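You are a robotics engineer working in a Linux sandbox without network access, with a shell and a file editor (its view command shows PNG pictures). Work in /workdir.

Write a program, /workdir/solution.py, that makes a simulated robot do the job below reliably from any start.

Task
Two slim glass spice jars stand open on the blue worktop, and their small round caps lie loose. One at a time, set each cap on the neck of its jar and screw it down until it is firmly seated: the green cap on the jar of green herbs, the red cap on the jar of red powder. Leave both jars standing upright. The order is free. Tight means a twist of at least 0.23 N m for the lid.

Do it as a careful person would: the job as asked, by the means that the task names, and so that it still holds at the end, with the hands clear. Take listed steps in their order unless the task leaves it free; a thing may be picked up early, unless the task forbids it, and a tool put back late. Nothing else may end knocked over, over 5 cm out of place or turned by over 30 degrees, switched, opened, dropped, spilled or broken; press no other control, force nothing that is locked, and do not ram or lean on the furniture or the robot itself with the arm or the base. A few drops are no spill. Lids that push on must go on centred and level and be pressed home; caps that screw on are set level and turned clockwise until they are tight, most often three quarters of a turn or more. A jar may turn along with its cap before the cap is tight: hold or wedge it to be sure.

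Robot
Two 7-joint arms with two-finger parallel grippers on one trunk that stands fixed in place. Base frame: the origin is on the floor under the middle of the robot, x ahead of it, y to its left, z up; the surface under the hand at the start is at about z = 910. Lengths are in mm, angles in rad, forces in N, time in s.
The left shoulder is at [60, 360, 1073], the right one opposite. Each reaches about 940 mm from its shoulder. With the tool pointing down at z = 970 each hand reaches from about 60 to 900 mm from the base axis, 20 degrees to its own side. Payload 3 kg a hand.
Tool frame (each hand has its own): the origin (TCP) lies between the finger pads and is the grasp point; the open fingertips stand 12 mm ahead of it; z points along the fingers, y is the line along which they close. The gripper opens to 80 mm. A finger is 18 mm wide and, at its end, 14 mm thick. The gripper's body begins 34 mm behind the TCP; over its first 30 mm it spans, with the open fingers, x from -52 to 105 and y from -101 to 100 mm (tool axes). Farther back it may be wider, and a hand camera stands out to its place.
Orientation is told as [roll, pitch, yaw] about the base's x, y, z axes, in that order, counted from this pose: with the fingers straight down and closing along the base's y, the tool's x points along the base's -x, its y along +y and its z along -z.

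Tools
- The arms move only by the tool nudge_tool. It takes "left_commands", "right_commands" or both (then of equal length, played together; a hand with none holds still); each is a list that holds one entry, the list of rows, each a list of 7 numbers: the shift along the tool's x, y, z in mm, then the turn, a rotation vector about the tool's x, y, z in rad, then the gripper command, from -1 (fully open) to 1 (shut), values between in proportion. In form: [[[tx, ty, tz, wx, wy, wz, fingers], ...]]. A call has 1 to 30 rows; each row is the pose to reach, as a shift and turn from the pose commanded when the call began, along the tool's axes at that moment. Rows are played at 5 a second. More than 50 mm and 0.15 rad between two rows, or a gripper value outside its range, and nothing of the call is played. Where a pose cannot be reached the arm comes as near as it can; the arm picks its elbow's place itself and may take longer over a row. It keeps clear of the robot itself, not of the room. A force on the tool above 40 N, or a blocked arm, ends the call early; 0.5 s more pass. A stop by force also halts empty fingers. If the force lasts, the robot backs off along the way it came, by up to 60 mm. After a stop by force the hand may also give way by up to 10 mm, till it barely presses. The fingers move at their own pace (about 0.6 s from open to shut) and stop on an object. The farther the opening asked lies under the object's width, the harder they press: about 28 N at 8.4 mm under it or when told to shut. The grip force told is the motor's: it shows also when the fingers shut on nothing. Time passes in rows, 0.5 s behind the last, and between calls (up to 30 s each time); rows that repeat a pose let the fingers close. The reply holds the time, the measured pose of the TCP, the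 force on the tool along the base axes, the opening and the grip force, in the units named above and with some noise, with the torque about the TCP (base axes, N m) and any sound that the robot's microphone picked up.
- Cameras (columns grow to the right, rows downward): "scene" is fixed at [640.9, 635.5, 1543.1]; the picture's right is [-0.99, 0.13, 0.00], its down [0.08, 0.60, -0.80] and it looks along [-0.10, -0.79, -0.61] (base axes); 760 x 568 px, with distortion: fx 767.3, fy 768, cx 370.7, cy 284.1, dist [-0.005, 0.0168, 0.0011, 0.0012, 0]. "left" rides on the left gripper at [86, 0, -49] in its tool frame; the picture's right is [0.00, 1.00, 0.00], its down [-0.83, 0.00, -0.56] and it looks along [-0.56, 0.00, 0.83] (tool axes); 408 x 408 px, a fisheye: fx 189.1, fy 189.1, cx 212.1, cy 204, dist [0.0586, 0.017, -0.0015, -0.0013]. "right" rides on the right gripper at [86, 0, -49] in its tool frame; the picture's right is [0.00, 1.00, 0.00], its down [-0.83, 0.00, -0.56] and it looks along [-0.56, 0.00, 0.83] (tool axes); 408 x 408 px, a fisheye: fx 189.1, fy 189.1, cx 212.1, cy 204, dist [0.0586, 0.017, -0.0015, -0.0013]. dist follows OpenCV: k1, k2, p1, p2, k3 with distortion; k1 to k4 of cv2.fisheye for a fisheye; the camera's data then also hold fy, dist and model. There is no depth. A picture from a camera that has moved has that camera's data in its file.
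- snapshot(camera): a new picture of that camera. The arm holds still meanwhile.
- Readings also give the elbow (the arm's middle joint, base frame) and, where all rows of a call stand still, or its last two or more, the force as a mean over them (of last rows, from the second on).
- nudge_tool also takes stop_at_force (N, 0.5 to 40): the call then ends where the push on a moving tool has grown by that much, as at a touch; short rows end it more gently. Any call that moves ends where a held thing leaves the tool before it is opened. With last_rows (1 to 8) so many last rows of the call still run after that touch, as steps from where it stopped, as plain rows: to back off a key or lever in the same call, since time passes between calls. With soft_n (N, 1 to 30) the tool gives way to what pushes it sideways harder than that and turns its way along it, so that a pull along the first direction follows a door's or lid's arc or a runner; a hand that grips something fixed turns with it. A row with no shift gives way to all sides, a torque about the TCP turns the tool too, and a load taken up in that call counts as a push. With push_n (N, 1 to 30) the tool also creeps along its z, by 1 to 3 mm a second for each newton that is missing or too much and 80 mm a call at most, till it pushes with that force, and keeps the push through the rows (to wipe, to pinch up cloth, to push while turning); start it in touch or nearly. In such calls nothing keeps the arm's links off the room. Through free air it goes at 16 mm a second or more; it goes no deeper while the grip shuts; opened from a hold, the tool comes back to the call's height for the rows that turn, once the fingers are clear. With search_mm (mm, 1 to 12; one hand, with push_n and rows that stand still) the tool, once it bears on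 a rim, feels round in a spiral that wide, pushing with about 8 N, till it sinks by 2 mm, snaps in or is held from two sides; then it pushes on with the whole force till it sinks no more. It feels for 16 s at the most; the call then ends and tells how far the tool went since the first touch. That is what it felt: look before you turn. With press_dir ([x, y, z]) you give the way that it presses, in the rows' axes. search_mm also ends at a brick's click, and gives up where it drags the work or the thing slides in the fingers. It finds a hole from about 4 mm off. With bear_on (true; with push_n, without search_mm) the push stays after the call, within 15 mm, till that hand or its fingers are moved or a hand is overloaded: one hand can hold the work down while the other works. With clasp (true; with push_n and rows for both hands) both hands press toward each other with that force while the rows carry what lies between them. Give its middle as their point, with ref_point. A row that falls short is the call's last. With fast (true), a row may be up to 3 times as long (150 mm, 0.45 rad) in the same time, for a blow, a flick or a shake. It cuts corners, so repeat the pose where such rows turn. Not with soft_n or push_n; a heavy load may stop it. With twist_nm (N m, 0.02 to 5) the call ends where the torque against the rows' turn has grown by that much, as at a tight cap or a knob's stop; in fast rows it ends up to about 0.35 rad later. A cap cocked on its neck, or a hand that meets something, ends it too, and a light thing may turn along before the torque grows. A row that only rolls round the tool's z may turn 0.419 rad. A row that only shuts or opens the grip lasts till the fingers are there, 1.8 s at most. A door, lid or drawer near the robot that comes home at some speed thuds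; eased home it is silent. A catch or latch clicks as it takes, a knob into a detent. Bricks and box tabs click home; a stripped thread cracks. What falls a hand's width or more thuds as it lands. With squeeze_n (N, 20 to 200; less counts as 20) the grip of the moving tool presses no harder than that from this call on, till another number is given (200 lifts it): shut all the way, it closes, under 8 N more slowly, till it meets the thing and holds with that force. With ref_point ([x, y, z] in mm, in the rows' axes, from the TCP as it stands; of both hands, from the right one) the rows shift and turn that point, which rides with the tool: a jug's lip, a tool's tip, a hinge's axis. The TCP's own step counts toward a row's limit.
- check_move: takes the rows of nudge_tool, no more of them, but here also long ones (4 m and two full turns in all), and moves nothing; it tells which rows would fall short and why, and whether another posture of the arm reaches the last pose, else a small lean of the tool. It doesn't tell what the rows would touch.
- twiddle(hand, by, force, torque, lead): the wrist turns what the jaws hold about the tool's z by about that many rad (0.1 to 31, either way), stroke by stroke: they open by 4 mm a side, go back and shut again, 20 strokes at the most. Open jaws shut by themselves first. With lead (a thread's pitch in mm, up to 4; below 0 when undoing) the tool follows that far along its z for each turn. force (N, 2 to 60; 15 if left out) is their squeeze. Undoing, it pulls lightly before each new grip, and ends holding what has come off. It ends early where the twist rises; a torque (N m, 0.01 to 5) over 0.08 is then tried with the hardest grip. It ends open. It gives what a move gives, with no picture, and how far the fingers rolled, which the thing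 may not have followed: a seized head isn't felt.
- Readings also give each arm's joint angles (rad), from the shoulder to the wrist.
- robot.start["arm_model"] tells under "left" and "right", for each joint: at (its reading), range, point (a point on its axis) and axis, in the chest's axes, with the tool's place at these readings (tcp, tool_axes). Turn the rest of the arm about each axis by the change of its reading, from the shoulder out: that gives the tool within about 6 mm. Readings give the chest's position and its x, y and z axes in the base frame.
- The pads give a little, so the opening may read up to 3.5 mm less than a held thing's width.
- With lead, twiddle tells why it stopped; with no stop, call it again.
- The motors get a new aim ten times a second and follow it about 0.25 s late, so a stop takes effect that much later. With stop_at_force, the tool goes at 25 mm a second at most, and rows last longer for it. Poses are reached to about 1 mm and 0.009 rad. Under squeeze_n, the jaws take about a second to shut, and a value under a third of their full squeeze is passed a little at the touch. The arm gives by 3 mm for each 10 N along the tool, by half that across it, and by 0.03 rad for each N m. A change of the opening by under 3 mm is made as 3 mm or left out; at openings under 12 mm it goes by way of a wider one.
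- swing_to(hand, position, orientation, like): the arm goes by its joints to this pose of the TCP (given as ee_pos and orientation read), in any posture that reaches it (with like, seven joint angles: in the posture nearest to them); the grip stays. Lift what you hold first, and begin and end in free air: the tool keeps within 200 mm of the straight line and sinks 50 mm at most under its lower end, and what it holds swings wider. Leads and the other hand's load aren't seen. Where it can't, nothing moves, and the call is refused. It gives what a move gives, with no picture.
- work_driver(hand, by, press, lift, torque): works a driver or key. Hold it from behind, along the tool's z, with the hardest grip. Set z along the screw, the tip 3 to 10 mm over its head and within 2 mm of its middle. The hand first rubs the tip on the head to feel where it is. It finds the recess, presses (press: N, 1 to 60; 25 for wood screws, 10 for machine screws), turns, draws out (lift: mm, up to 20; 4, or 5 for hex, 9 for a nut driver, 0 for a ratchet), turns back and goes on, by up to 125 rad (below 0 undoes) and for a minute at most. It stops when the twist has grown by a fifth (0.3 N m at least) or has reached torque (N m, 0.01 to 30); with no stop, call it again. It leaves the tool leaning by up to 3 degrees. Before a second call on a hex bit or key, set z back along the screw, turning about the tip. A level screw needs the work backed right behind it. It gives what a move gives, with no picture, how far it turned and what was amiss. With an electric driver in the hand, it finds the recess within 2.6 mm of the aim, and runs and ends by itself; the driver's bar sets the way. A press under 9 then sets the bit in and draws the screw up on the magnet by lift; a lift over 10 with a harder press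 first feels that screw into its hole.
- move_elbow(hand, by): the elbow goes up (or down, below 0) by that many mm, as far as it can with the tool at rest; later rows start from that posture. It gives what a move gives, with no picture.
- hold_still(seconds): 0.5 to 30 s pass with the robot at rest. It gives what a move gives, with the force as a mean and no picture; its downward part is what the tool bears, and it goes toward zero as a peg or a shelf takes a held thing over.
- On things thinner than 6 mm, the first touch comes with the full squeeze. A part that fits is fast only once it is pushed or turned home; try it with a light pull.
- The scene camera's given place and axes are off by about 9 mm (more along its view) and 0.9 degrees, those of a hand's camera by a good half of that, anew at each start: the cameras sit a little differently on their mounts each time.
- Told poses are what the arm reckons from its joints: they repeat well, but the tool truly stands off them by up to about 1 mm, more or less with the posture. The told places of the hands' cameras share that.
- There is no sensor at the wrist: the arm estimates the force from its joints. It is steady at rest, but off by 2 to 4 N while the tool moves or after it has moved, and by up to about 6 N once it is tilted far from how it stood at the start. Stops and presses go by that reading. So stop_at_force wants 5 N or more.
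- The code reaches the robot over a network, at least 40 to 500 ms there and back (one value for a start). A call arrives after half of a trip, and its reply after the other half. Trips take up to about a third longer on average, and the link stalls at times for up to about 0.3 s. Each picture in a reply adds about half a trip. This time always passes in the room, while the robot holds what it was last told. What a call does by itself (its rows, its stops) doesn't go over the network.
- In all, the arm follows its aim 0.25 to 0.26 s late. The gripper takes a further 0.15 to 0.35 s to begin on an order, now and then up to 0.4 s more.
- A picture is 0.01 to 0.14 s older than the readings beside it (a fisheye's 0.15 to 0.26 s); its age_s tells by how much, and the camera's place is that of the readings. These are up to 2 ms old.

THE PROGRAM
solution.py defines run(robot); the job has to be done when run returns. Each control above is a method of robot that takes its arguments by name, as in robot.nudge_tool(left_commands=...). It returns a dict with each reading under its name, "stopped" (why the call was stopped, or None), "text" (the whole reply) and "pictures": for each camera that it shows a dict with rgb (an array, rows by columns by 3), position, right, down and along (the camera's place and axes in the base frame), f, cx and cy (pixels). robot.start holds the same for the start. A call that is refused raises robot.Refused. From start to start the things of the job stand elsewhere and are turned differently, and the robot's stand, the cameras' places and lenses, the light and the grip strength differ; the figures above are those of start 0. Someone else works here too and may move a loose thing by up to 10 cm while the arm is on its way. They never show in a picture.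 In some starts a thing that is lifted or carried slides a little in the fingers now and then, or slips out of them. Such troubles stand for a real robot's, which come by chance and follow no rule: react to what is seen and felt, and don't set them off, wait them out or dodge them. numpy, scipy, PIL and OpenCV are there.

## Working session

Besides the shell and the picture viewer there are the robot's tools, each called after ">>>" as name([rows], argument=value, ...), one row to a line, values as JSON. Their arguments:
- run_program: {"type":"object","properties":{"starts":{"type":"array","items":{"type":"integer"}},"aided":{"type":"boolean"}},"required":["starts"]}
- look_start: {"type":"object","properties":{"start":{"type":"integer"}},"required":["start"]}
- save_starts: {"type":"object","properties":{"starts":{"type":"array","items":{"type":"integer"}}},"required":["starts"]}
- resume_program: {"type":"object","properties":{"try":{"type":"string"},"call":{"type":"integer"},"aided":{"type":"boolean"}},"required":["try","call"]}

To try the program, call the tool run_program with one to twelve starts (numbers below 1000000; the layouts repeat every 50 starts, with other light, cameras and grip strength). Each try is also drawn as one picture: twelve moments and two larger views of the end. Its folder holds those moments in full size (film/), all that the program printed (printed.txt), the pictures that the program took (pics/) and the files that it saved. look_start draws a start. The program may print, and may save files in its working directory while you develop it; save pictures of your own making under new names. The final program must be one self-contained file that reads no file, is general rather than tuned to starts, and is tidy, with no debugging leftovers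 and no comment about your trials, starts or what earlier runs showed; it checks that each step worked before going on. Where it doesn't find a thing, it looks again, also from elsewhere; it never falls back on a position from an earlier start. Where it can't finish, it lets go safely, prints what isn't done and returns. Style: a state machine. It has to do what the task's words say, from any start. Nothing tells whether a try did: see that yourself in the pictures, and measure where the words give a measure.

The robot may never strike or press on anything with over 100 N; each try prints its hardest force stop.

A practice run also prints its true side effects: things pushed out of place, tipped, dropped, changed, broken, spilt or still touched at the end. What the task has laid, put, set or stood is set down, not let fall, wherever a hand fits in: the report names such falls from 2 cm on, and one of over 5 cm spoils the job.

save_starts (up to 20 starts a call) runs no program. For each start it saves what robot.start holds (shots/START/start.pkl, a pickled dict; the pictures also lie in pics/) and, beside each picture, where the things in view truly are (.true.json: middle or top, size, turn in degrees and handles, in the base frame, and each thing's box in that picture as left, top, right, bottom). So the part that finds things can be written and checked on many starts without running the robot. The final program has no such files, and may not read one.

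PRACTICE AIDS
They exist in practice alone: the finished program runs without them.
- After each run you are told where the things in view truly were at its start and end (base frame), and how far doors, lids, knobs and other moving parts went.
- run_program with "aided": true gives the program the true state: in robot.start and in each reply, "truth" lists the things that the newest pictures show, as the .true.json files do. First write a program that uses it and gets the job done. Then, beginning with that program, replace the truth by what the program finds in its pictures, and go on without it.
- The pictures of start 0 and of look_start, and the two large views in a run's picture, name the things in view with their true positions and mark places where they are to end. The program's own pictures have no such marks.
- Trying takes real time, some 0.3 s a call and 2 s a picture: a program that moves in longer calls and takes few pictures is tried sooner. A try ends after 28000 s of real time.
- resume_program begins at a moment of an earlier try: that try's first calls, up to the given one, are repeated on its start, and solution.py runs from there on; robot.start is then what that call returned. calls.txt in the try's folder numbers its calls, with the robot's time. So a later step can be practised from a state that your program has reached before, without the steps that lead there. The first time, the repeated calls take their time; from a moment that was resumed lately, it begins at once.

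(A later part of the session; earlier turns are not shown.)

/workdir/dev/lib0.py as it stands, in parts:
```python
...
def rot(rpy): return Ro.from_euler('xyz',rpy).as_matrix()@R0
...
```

View /workdir/dev/z.png

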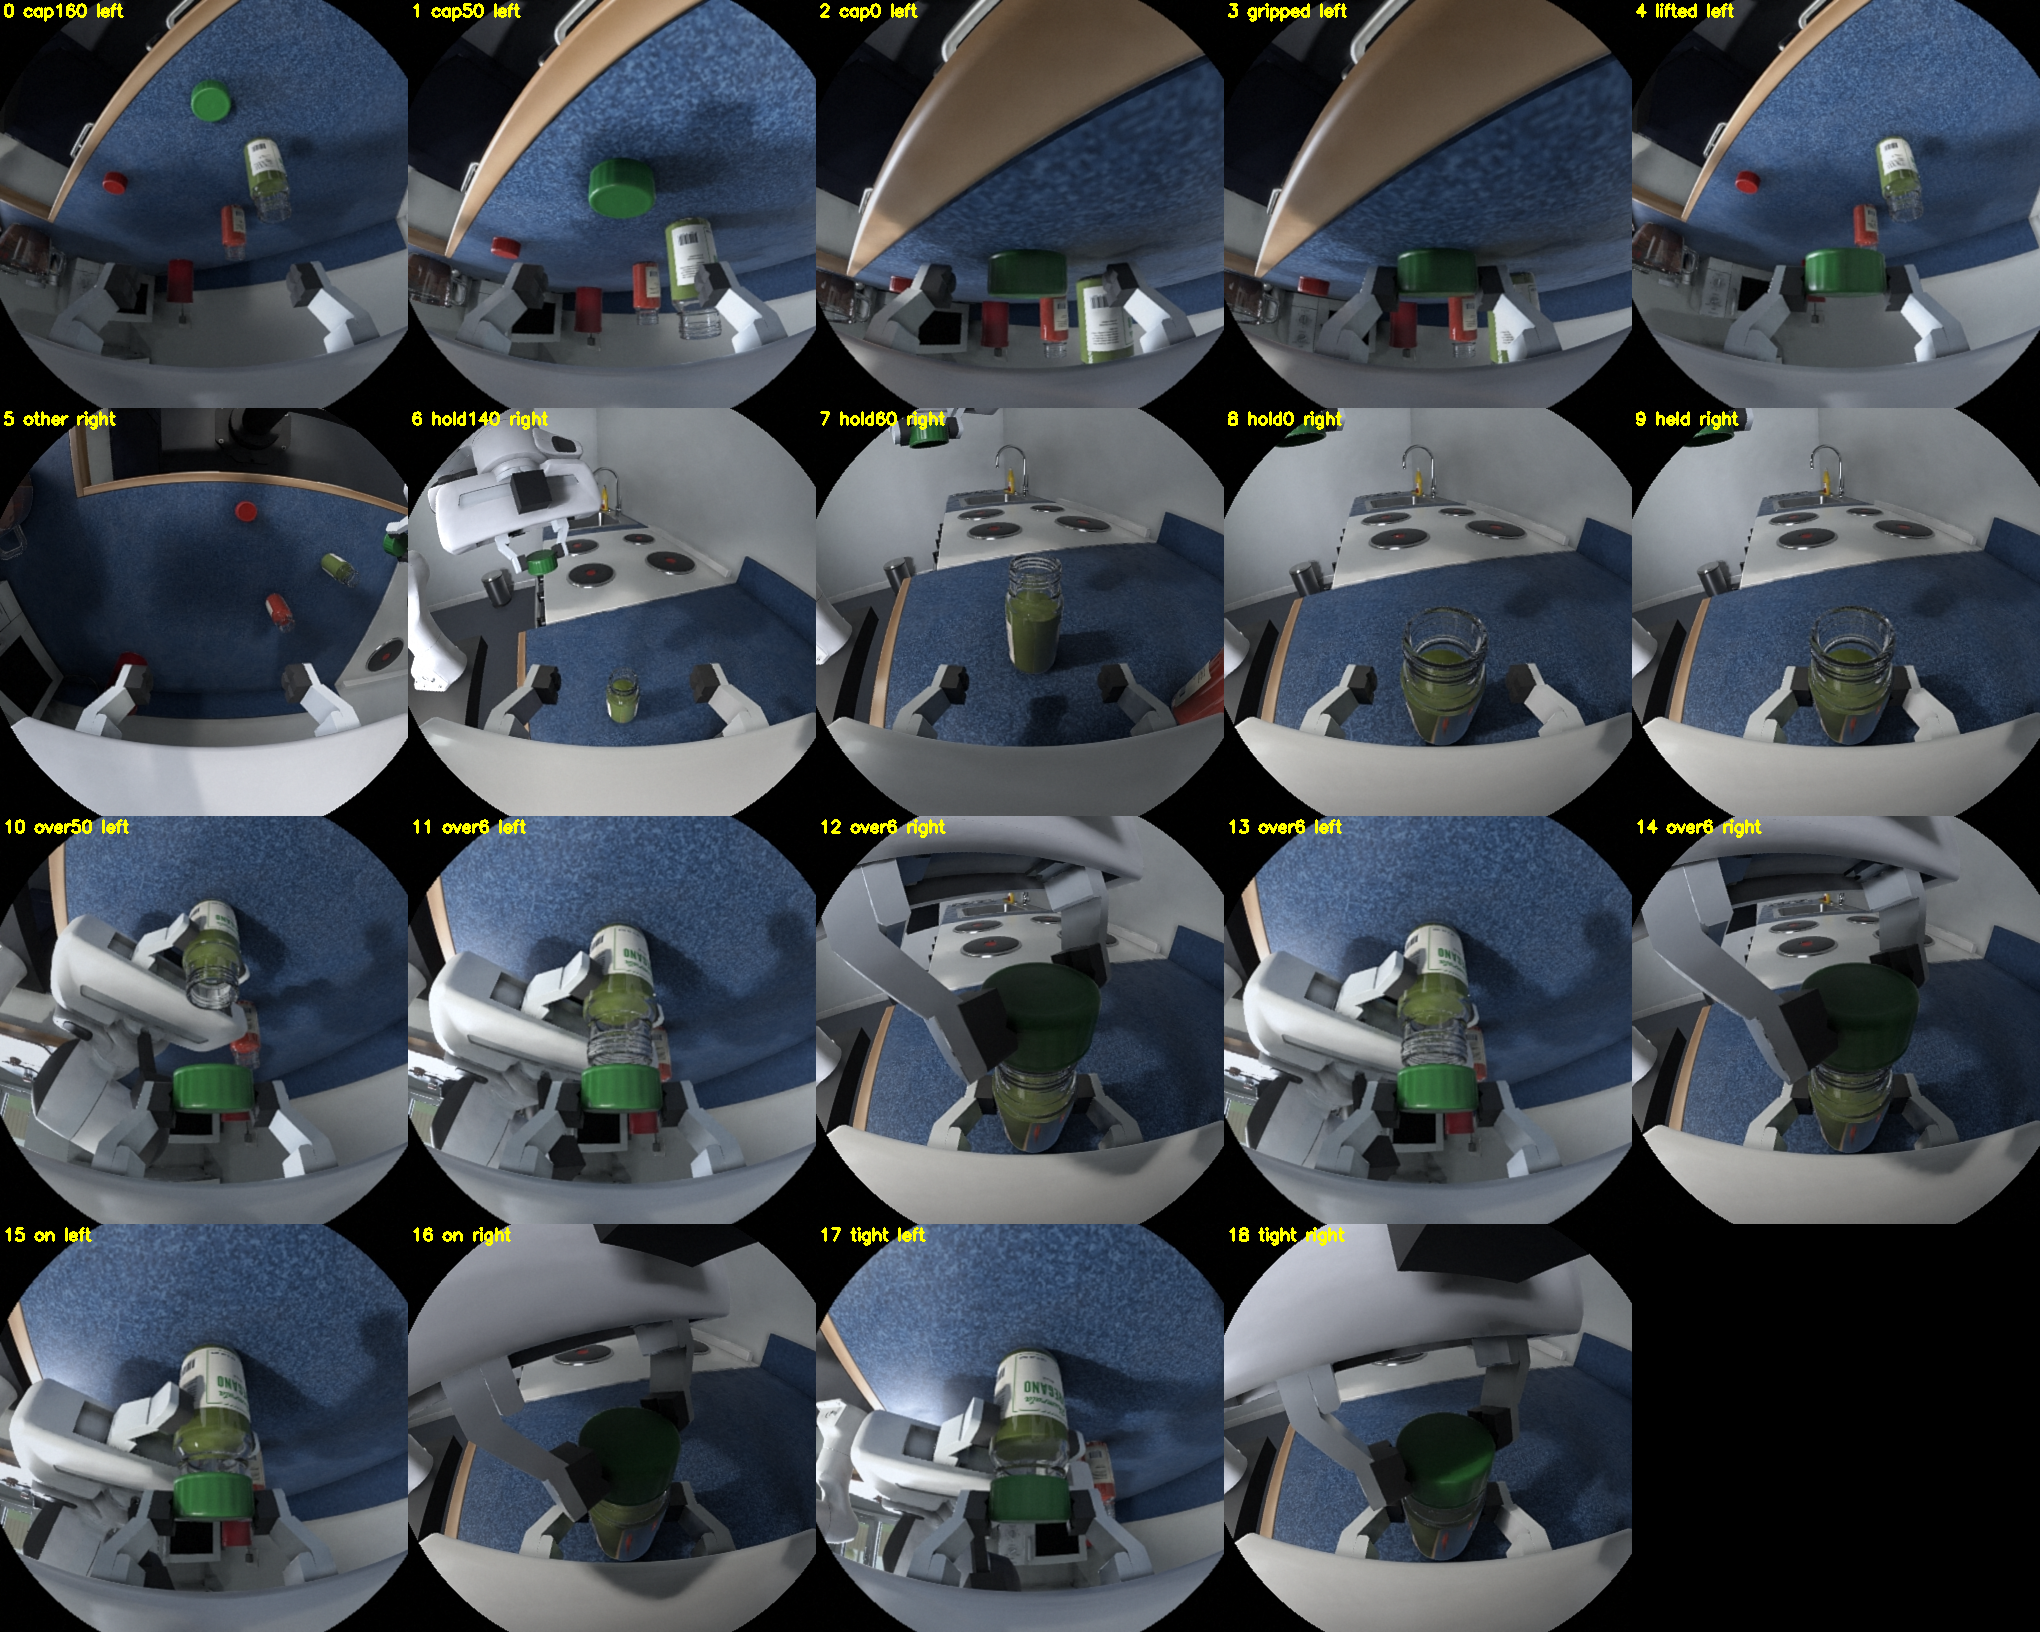

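```bash
cd /workdir; cat > dev/col.py <<'E'
import pickle,json,glob,os,numpy as np,cv2,sys
sys.path.insert(0,'dev')
from lib0 import *
L=pickle.load(open('runs/010_start1/log.pkl','rb'))
last=None
for t,r in L:
    if 'left_ee_pos' in r: last=r
    for h,p in r.get('pictures',{}).items():
        R=rot(last[h+'_orientation']); print(t,h,(R.T@(p['position']-np.array(last[h+'_ee_pos']))).round(1),end=' | ')
print()
def proj(p,X):
    d=X-p['position']; x,y,z=d@p['right'],d@p['down'],d@p['along']; r=np.hypot(x,y); th=np.arctan2(r,z); k=p['dist']
    s=th*(1+k[0]*th**2+k[1]*th**4+k[2]*th**6+k[3]*th**8)/r
    return np.stack([p['cx']+p['f']*x*s,p['cy']+p['fy']*y*s],-1)
tiles=[];pts={'blue':[],'red':[],'green':[]}
for i in range(40):
    s=pickle.load(open(f'shots/{i}/start.pkl','rb'))
    th={}
    for f in glob.glob(f'shots/{i}/pics/*.true.json'):
        for t in json.load(open(f))['things']:
            if t['name'] in('lid','spice jar'): th[tuple(t['centre'])]=t
    row=[]
    for h in('left','right'):
        p=s['pictures'][h]
        for c in sorted(th,key=lambda c:(c[2],c[1])):
            u=proj(p,np.array(c)); row.append(cv2.resize(cv2.getRectSubPix(p['rgb'],(56,56),(float(u[0]),float(u[1]))),(84,84),interpolation=cv2.INTER_CUBIC))
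        c=np.mean([c for c in th if c[2]<930],0); g=np.stack(np.meshgrid(np.arange(-30,200,10),np.arange(-150,100,10),[-9]),-1).reshape(-1,3)+c
        u=proj(p,g).round().astype(int).clip(0,407); pts['blue'].append(np.median(p['rgb'][u[:,1],u[:,0]],0))
    tiles.append(np.hstack(row))
B=np.array(pts['blue']); print('blue R/B',np.percentile(B[:,0]/B[:,2],[0,10,50,90,100]),'G/B',np.percentile(B[:,1]/B[:,2],[0,10,50,90,100]),'B',np.percentile(B[:,2],[0,10,50,90,100]))
tiles+= [tiles[0]*0]*2
cv2.imwrite('dev/z.png',np.hstack([np.vstack(tiles[k:k+14]) for k in(0,14,28)])[:,:,::-1])
E
python3 dev/col.py
```

```text
cap160 left [ 84.1   0.2 -47.4] | cap50 left [ 84.2   0.9 -47.7] | cap0 left [ 84.3   0.4 -47.7] | gripped left [ 84.4   0.4 -47.6] | lifted left [ 84.6   0.4 -47.8] | other right [ 87.    0.  -48.6] | hold140 right [ 85.   -0.6 -49.3] | hold60 right [ 84.8   0.2 -49. ] | hold0 right [ 85.4  -0.7 -49. ] | held right [ 85.4  -0.7 -48.9] | over50 left [ 84.7   1.3 -47.8] | over6 left [ 84.9   1.5 -47.6] | over6 right [ 85.3  -0.7 -49.1] | over6 left [ 84.7   1.5 -47.9] | over6 right [ 85.4  -0.6 -48.9] | on left [ 85.1   1.4 -48.1] | on right [ 85.4  -0.6 -49.2] | tight left [ 85.4   1.5 -48.3] | tight right [ 85.2  -0.8 -49.2] | 
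blue R/B [0.483 0.511 0.563 0.617 0.716] G/B [0.674 0.691 0.717 0.764 0.806] B [ 47.   56.   76.  100.3 160. ]
```

View /workdir/dev/z.png

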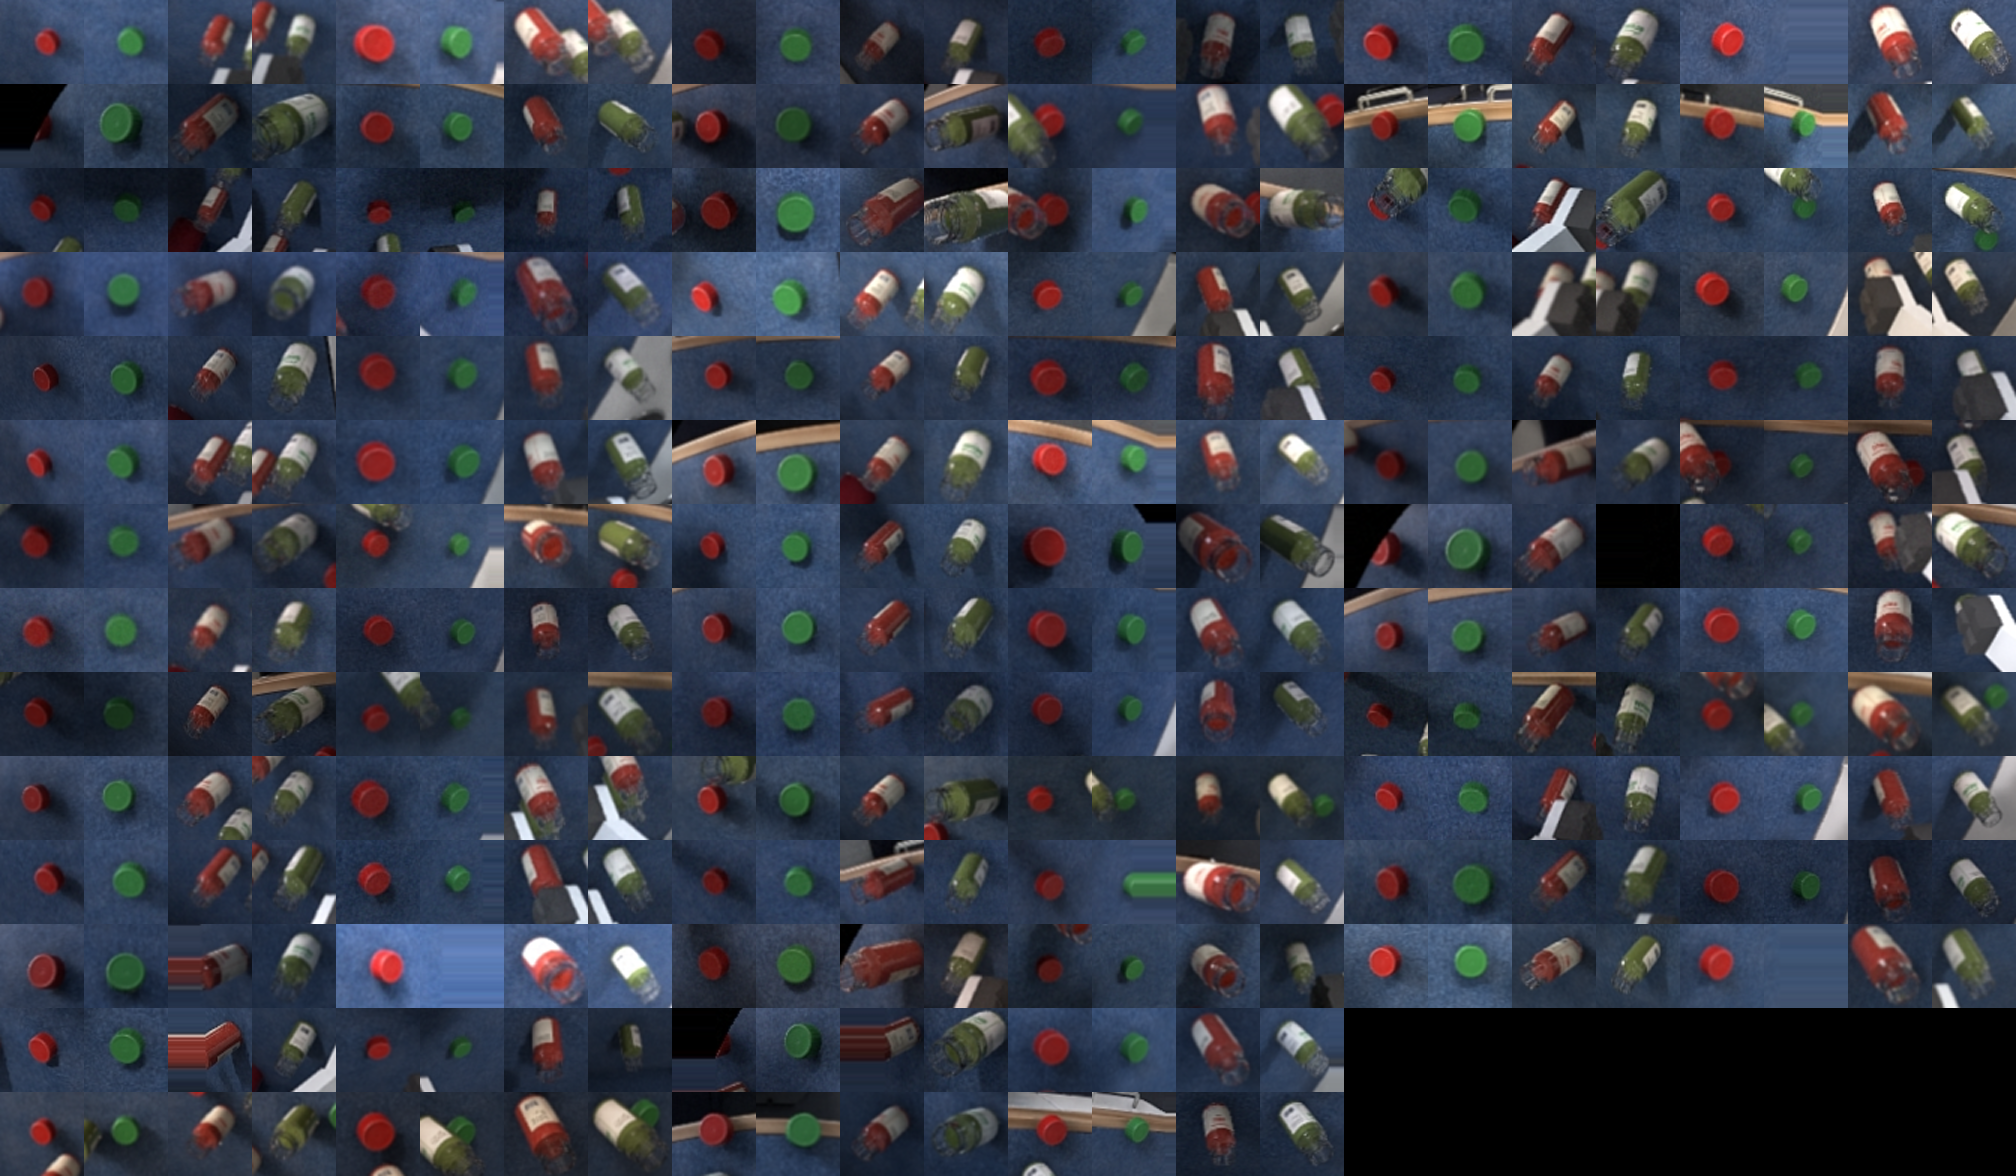

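```bash
cd /workdir; ls; ls dev runs; cat dev/lib0.py dev/kin.py dev/e6.py
```

```text
dev
pics
runs
shots
solution.py
start0
dev:
col.py
e1.py
e2.py
e3.py
e4.py
e5.py
e6.py
geo.py
k1.py
kin.py
lib0.py
list.py
m_left0.png
m_right0.png
m_scene0.png
m_scene1.png
mont.py
mounts.py
show.py
z.png
z2.png

runs:
003_start1
004_start1
005_start0
006_start0
007_start1
008_start1
009_start1
010_start1
import numpy as np, pickle, json
from scipy.spatial.transform import Rotation as Ro
np.set_printoptions(precision=3,suppress=True,linewidth=200)
R0=np.diag([-1.,1,-1])
def rot(rpy): return Ro.from_euler('xyz',rpy).as_matrix()@R0
def down(yaw): return rot([0,0,yaw])
class B:
    def __init__(s,robot):
        s.r=robot; s.last=robot.start; s.g={'left':-1.,'right':-1.}; s.log=[]; s.truth=robot.start.get('truth')
    def take(s,rep,tag=''):
        s.log.append((tag,rep))
        if 'left_ee_pos' in rep: s.last=rep
        if rep.get('truth'): s.truth=rep['truth']
        return rep
    def pose(s,h): return np.array(s.last[h+'_ee_pos'],float),rot(s.last[h+'_orientation'])
    def rows(s,h,rows,tag='',**k):
        rep=s.r.nudge_tool(**{h+'_commands':[[list(map(float,r)) for r in rows]]},**k)
        s.g[h]=rows[-1][6]
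        return s.take(rep,tag)
    def go(s,h,p,R=None,g=None,step=40,ang=0.14,tag='',hold=0,**k):
        while True:
            p0,Rc=s.pose(h)
            if R is None: R=Rc
            if g is None: g=s.g[h]
            d=Rc.T@(np.array(p,float)-p0); w=Ro.from_matrix(Rc.T@R).as_rotvec()
            n=max(1,int(np.ceil(max(np.linalg.norm(d)/step,np.linalg.norm(w)/ang))))
            rows=[[*(d*i/n),*(w*i/n),g] for i in range(1,n+1)]
            rows+= [rows[-1]]*hold
            rep=s.rows(h,rows[:30],tag,**k)
            if len(rows)<=30 or rep['stopped']: return rep
    def show(s,h,tag=''):
        r=s.last
        print(tag,'t',r['time'],r[h+'_ee_pos'],r[h+'_orientation'],'F',r[h+'_ft_force'],'T',r[h+'_torque'],'w',r[h+'_width'],r[h+'_grip_force'],'q7',r[h+'_joint angles'][6],r['stopped'],[l for l in r['text'].split('\n') if not l.startswith(('left_','right_','chest','time'))])
    def dump(s,name='log.pkl'):
        pickle.dump([(t,dict(r)) for t,r in s.log],open(name,'wb'))
    def th(s,xy):
        return [(t['name'][:3],t['centre'],t['yaw'],t['tilt']) for t in s.truth if t['name'] in('lid','spice jar') and np.hypot(*(np.array(t['centre'][:2])-xy))<40]
    def brief(s,h,tag,xy):
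        r=s.last
        print(tag,'t',r['time'],r[h+'_ee_pos'],r[h+'_orientation'],'F',r[h+'_ft_force'],'T',r[h+'_torque'],'w',r[h+'_width'],r[h+'_grip_force'],'q7',r[h+'_joint angles'][6],s.th(xy),(r['stopped'] or '')[30:60],[l for l in r['text'].split('\n') if not l.startswith(('left','right','chest','time','stopped'))])
    def swing(s,h,p,R,like=None):
        rpy=Ro.from_matrix(R@R0.T).as_euler('xyz')
        k={} if like is None else {'like':list(map(float,like))}
        return s.take(s.r.swing_to(hand=h,position=list(map(float,p)),orientation=list(map(float,rpy)),**k))
    def both(s,tag,xy):
        r=s.last
        print(tag,'t',r['time'],'| L',r['left_ee_pos'],'F',r['left_ft_force'],'T',r['left_torque'],'w',r['left_width'],r['left_grip_force'],'| R',r['right_ee_pos'],'F',r['right_ft_force'],'T',r['right_torque'],'w',r['right_width'],r['right_grip_force'],s.th(xy),(r['stopped'] or '')[:200],[l for l in r['text'].split('\n') if not l.startswith(('left','right','chest','time','stopped'))])
def lean(g,a):
    x=np.array([np.cos(g)*np.cos(a),np.sin(g)*np.cos(a),-np.sin(a)]); z=np.array([-np.cos(g)*np.sin(a),-np.sin(g)*np.sin(a),-np.cos(a)])
    return np.column_stack([x,np.cross(z,x),z])
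import numpy as np
from scipy.spatial.transform import Rotation as Ro
class Arm:
    def __init__(s,m,chest=np.array([0,0,1073.])):
        s.at=np.array(m['at']); s.lim=np.array(m['range']); s.pt=np.array(m['point'])+chest
        s.ax=np.array(m['axis']); s.ax/=np.linalg.norm(s.ax,axis=1)[:,None]
        s.tcp=np.array(m['tcp'])+chest; s.R=Ro.from_matrix(np.array(m['tool_axes']).T).as_matrix()
    def fk(s,q):
        q=np.atleast_2d(q); n=len(q); R=np.tile(np.eye(3),(n,1,1)); t=np.zeros((n,3)); P=[];A=[]
        for j in range(7):
            P.append(R@s.pt[j]+t); A.append(R@s.ax[j])
            Rj=Ro.from_rotvec((q[:,j]-s.at[j])[:,None]*s.ax[j]).as_matrix()
            t=t+np.einsum('nij,nj->ni',R,s.pt[j]-Rj@s.pt[j]); R=R@Rj
        return R@s.tcp+t,R@s.R,np.stack(P,1),np.stack(A,1)
    def step(s,q,p,R,W=np.ones(7),lam=1e-4):
        tp,tR,P,A=s.fk(q)
        e=np.concatenate([(p-tp)/1000,Ro.from_matrix(R@tR.transpose(0,2,1)).as_rotvec()*0.3],1)
        J=np.concatenate([np.cross(A,(tp[:,None]-P)/1000),A*0.3],2).transpose(0,2,1)*W
        dq=np.einsum('nji,nj->ni',J,np.linalg.solve(J@J.transpose(0,2,1)+lam*np.eye(6),e[...,None])[...,0])*W
        return dq,np.linalg.norm(e,axis=1)*1000
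def side(beta,theta):
    z=np.array([np.cos(beta)*np.cos(theta),np.sin(beta)*np.cos(theta),-np.sin(theta)])
    x=np.array([np.cos(beta)*np.sin(theta),np.sin(beta)*np.sin(theta),np.cos(theta)])
    return np.column_stack([x,np.cross(z,x),z])
def run(robot):
    b=B(robot); D=np.radians; jar=np.array([561,24.]); cap=np.array([468,20.])
    def line(h,tag):
        r=b.last; o='right'
        print(tag,'t',r['time'],r[h+'_ee_pos'],'F',r[h+'_ft_force'],'Tz',r[h+'_torque'][2],r[o+'_torque'][2],'w',r[h+'_width'],b.th(jar),(r['stopped'] or '')[30:70],[l for l in r['text'].split('\n') if not l.startswith(('left','right','chest','time','stopped'))])
    try:
        h='left'; al=D(25)
        R=lean(D(140),al); P=np.array([*cap,923.8])-3.5*R[:,2]
        b.go(h,P+[0,0,160],R); b.take(robot.snapshot(camera=h),'cap160')
        b.go(h,P+[0,0,50],R); b.take(robot.snapshot(camera=h),'cap50')
        b.go(h,P,R,step=12); line(h,'atcap'); b.take(robot.snapshot(camera=h),'cap0')
        b.rows(h,[[0,0,0,0,0,0,1]]); line(h,'grip'); b.take(robot.snapshot(camera=h),'gripped')
        zc=b.pose(h)[0][2]-910
        b.go(h,P+[0,0,160],R); b.take(robot.snapshot(camera=h),'lifted'); b.take(robot.snapshot(camera='right'),'other')
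        b.go(h,[500,150,1120],lean(D(110),al))
        h='right'; be=D(70); Rh=lean(be,D(-84)); u=np.array([np.cos(be),np.sin(be),0])
        P=np.array([*jar,966.])-4*Rh[:,2]
        b.swing(h,P-60*u+[0,0,140],Rh,like=[0.02,0.2,0.44,2.28,2.1,0.96,0.4]); b.show(h,'swing'); b.take(robot.snapshot(camera=h),'hold140')
        b.go(h,P-60*u,Rh); b.take(robot.snapshot(camera=h),'hold60')
        b.go(h,P,Rh,step=15); b.take(robot.snapshot(camera=h),'hold0')
        b.rows(h,[[0,0,0,0,0,0,1]]); b.show(h,'hold'); print(b.last['right_joint angles']); b.take(robot.snapshot(camera=h),'held')
        h='left'; R=lean(be+D(45),al); dn=[float(v) for v in R.T@np.array([0,0,-1.])]
        for k,off in enumerate([(0,0),(1.5,0),(0,2.2),(-2.5,0),(0,-3),(2.5,2.5)]):
            C=np.array([*(jar+off),1010+zc])+3.5*np.sin(al)*np.array([np.cos(be+D(45)),np.sin(be+D(45)),0])
            if k==0: b.go(h,C+[0,0,50],R); b.take(robot.snapshot(camera=h),'over50')
            b.go(h,C+[0,0,6],R,step=15); b.go(h,C+[0,0,6],R); line(h,'above%s'%(off,))
            if k<2: b.take(robot.snapshot(camera=h),'over6'); b.take(robot.snapshot(camera='right'),'over6')
            b.go(h,C+[0,0,-16],R,step=3,stop_at_force=6); line(h,' touch')
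            if b.pose(h)[0][2]>C[2]-6:
                b.rows(h,[[0,0,0,0,0,0,1]]*3,push_n=8,search_mm=5,press_dir=dn); line(h,' search')
            if k<5: p,_=b.pose(h); b.go(h,[p[0],p[1],C[2]+12],R,step=5)
        b.take(robot.snapshot(camera=h),'on'); b.take(robot.snapshot(camera='right'),'on')
        ax=np.array(dn)
        for s in range(5):
            b.rows(h,[[0,0,0,*(0.1*k*ax),1] for k in range(1,16)],ref_point=[0,0,3.5],push_n=6,press_dir=dn,twist_nm=0.6); line(h,'stroke')
            st=b.last['stopped']
            if st: print(st); break
            b.rows(h,[[0,0,0,0,0,0,1]]*4,push_n=1,press_dir=dn); line(h,' unload')
            p,Rc=b.pose(h); c=p+3.5*Rc[:,2]
            b.rows(h,[[0,0,0,0,0,0,-0.4]]); line(h,' open')
            b.rows(h,[[0,0,0,*(-0.125*k*ax),-0.4] for k in range(1,13)],ref_point=[0,0,3.5]); line(h,' back')
            b.rows(h,[[0,0,0,0,0,0,1]]); line(h,' shut')
        b.take(robot.snapshot(camera=h),'tight'); b.take(robot.snapshot(camera='right'),'tight')
    finally:
        b.dump()
```

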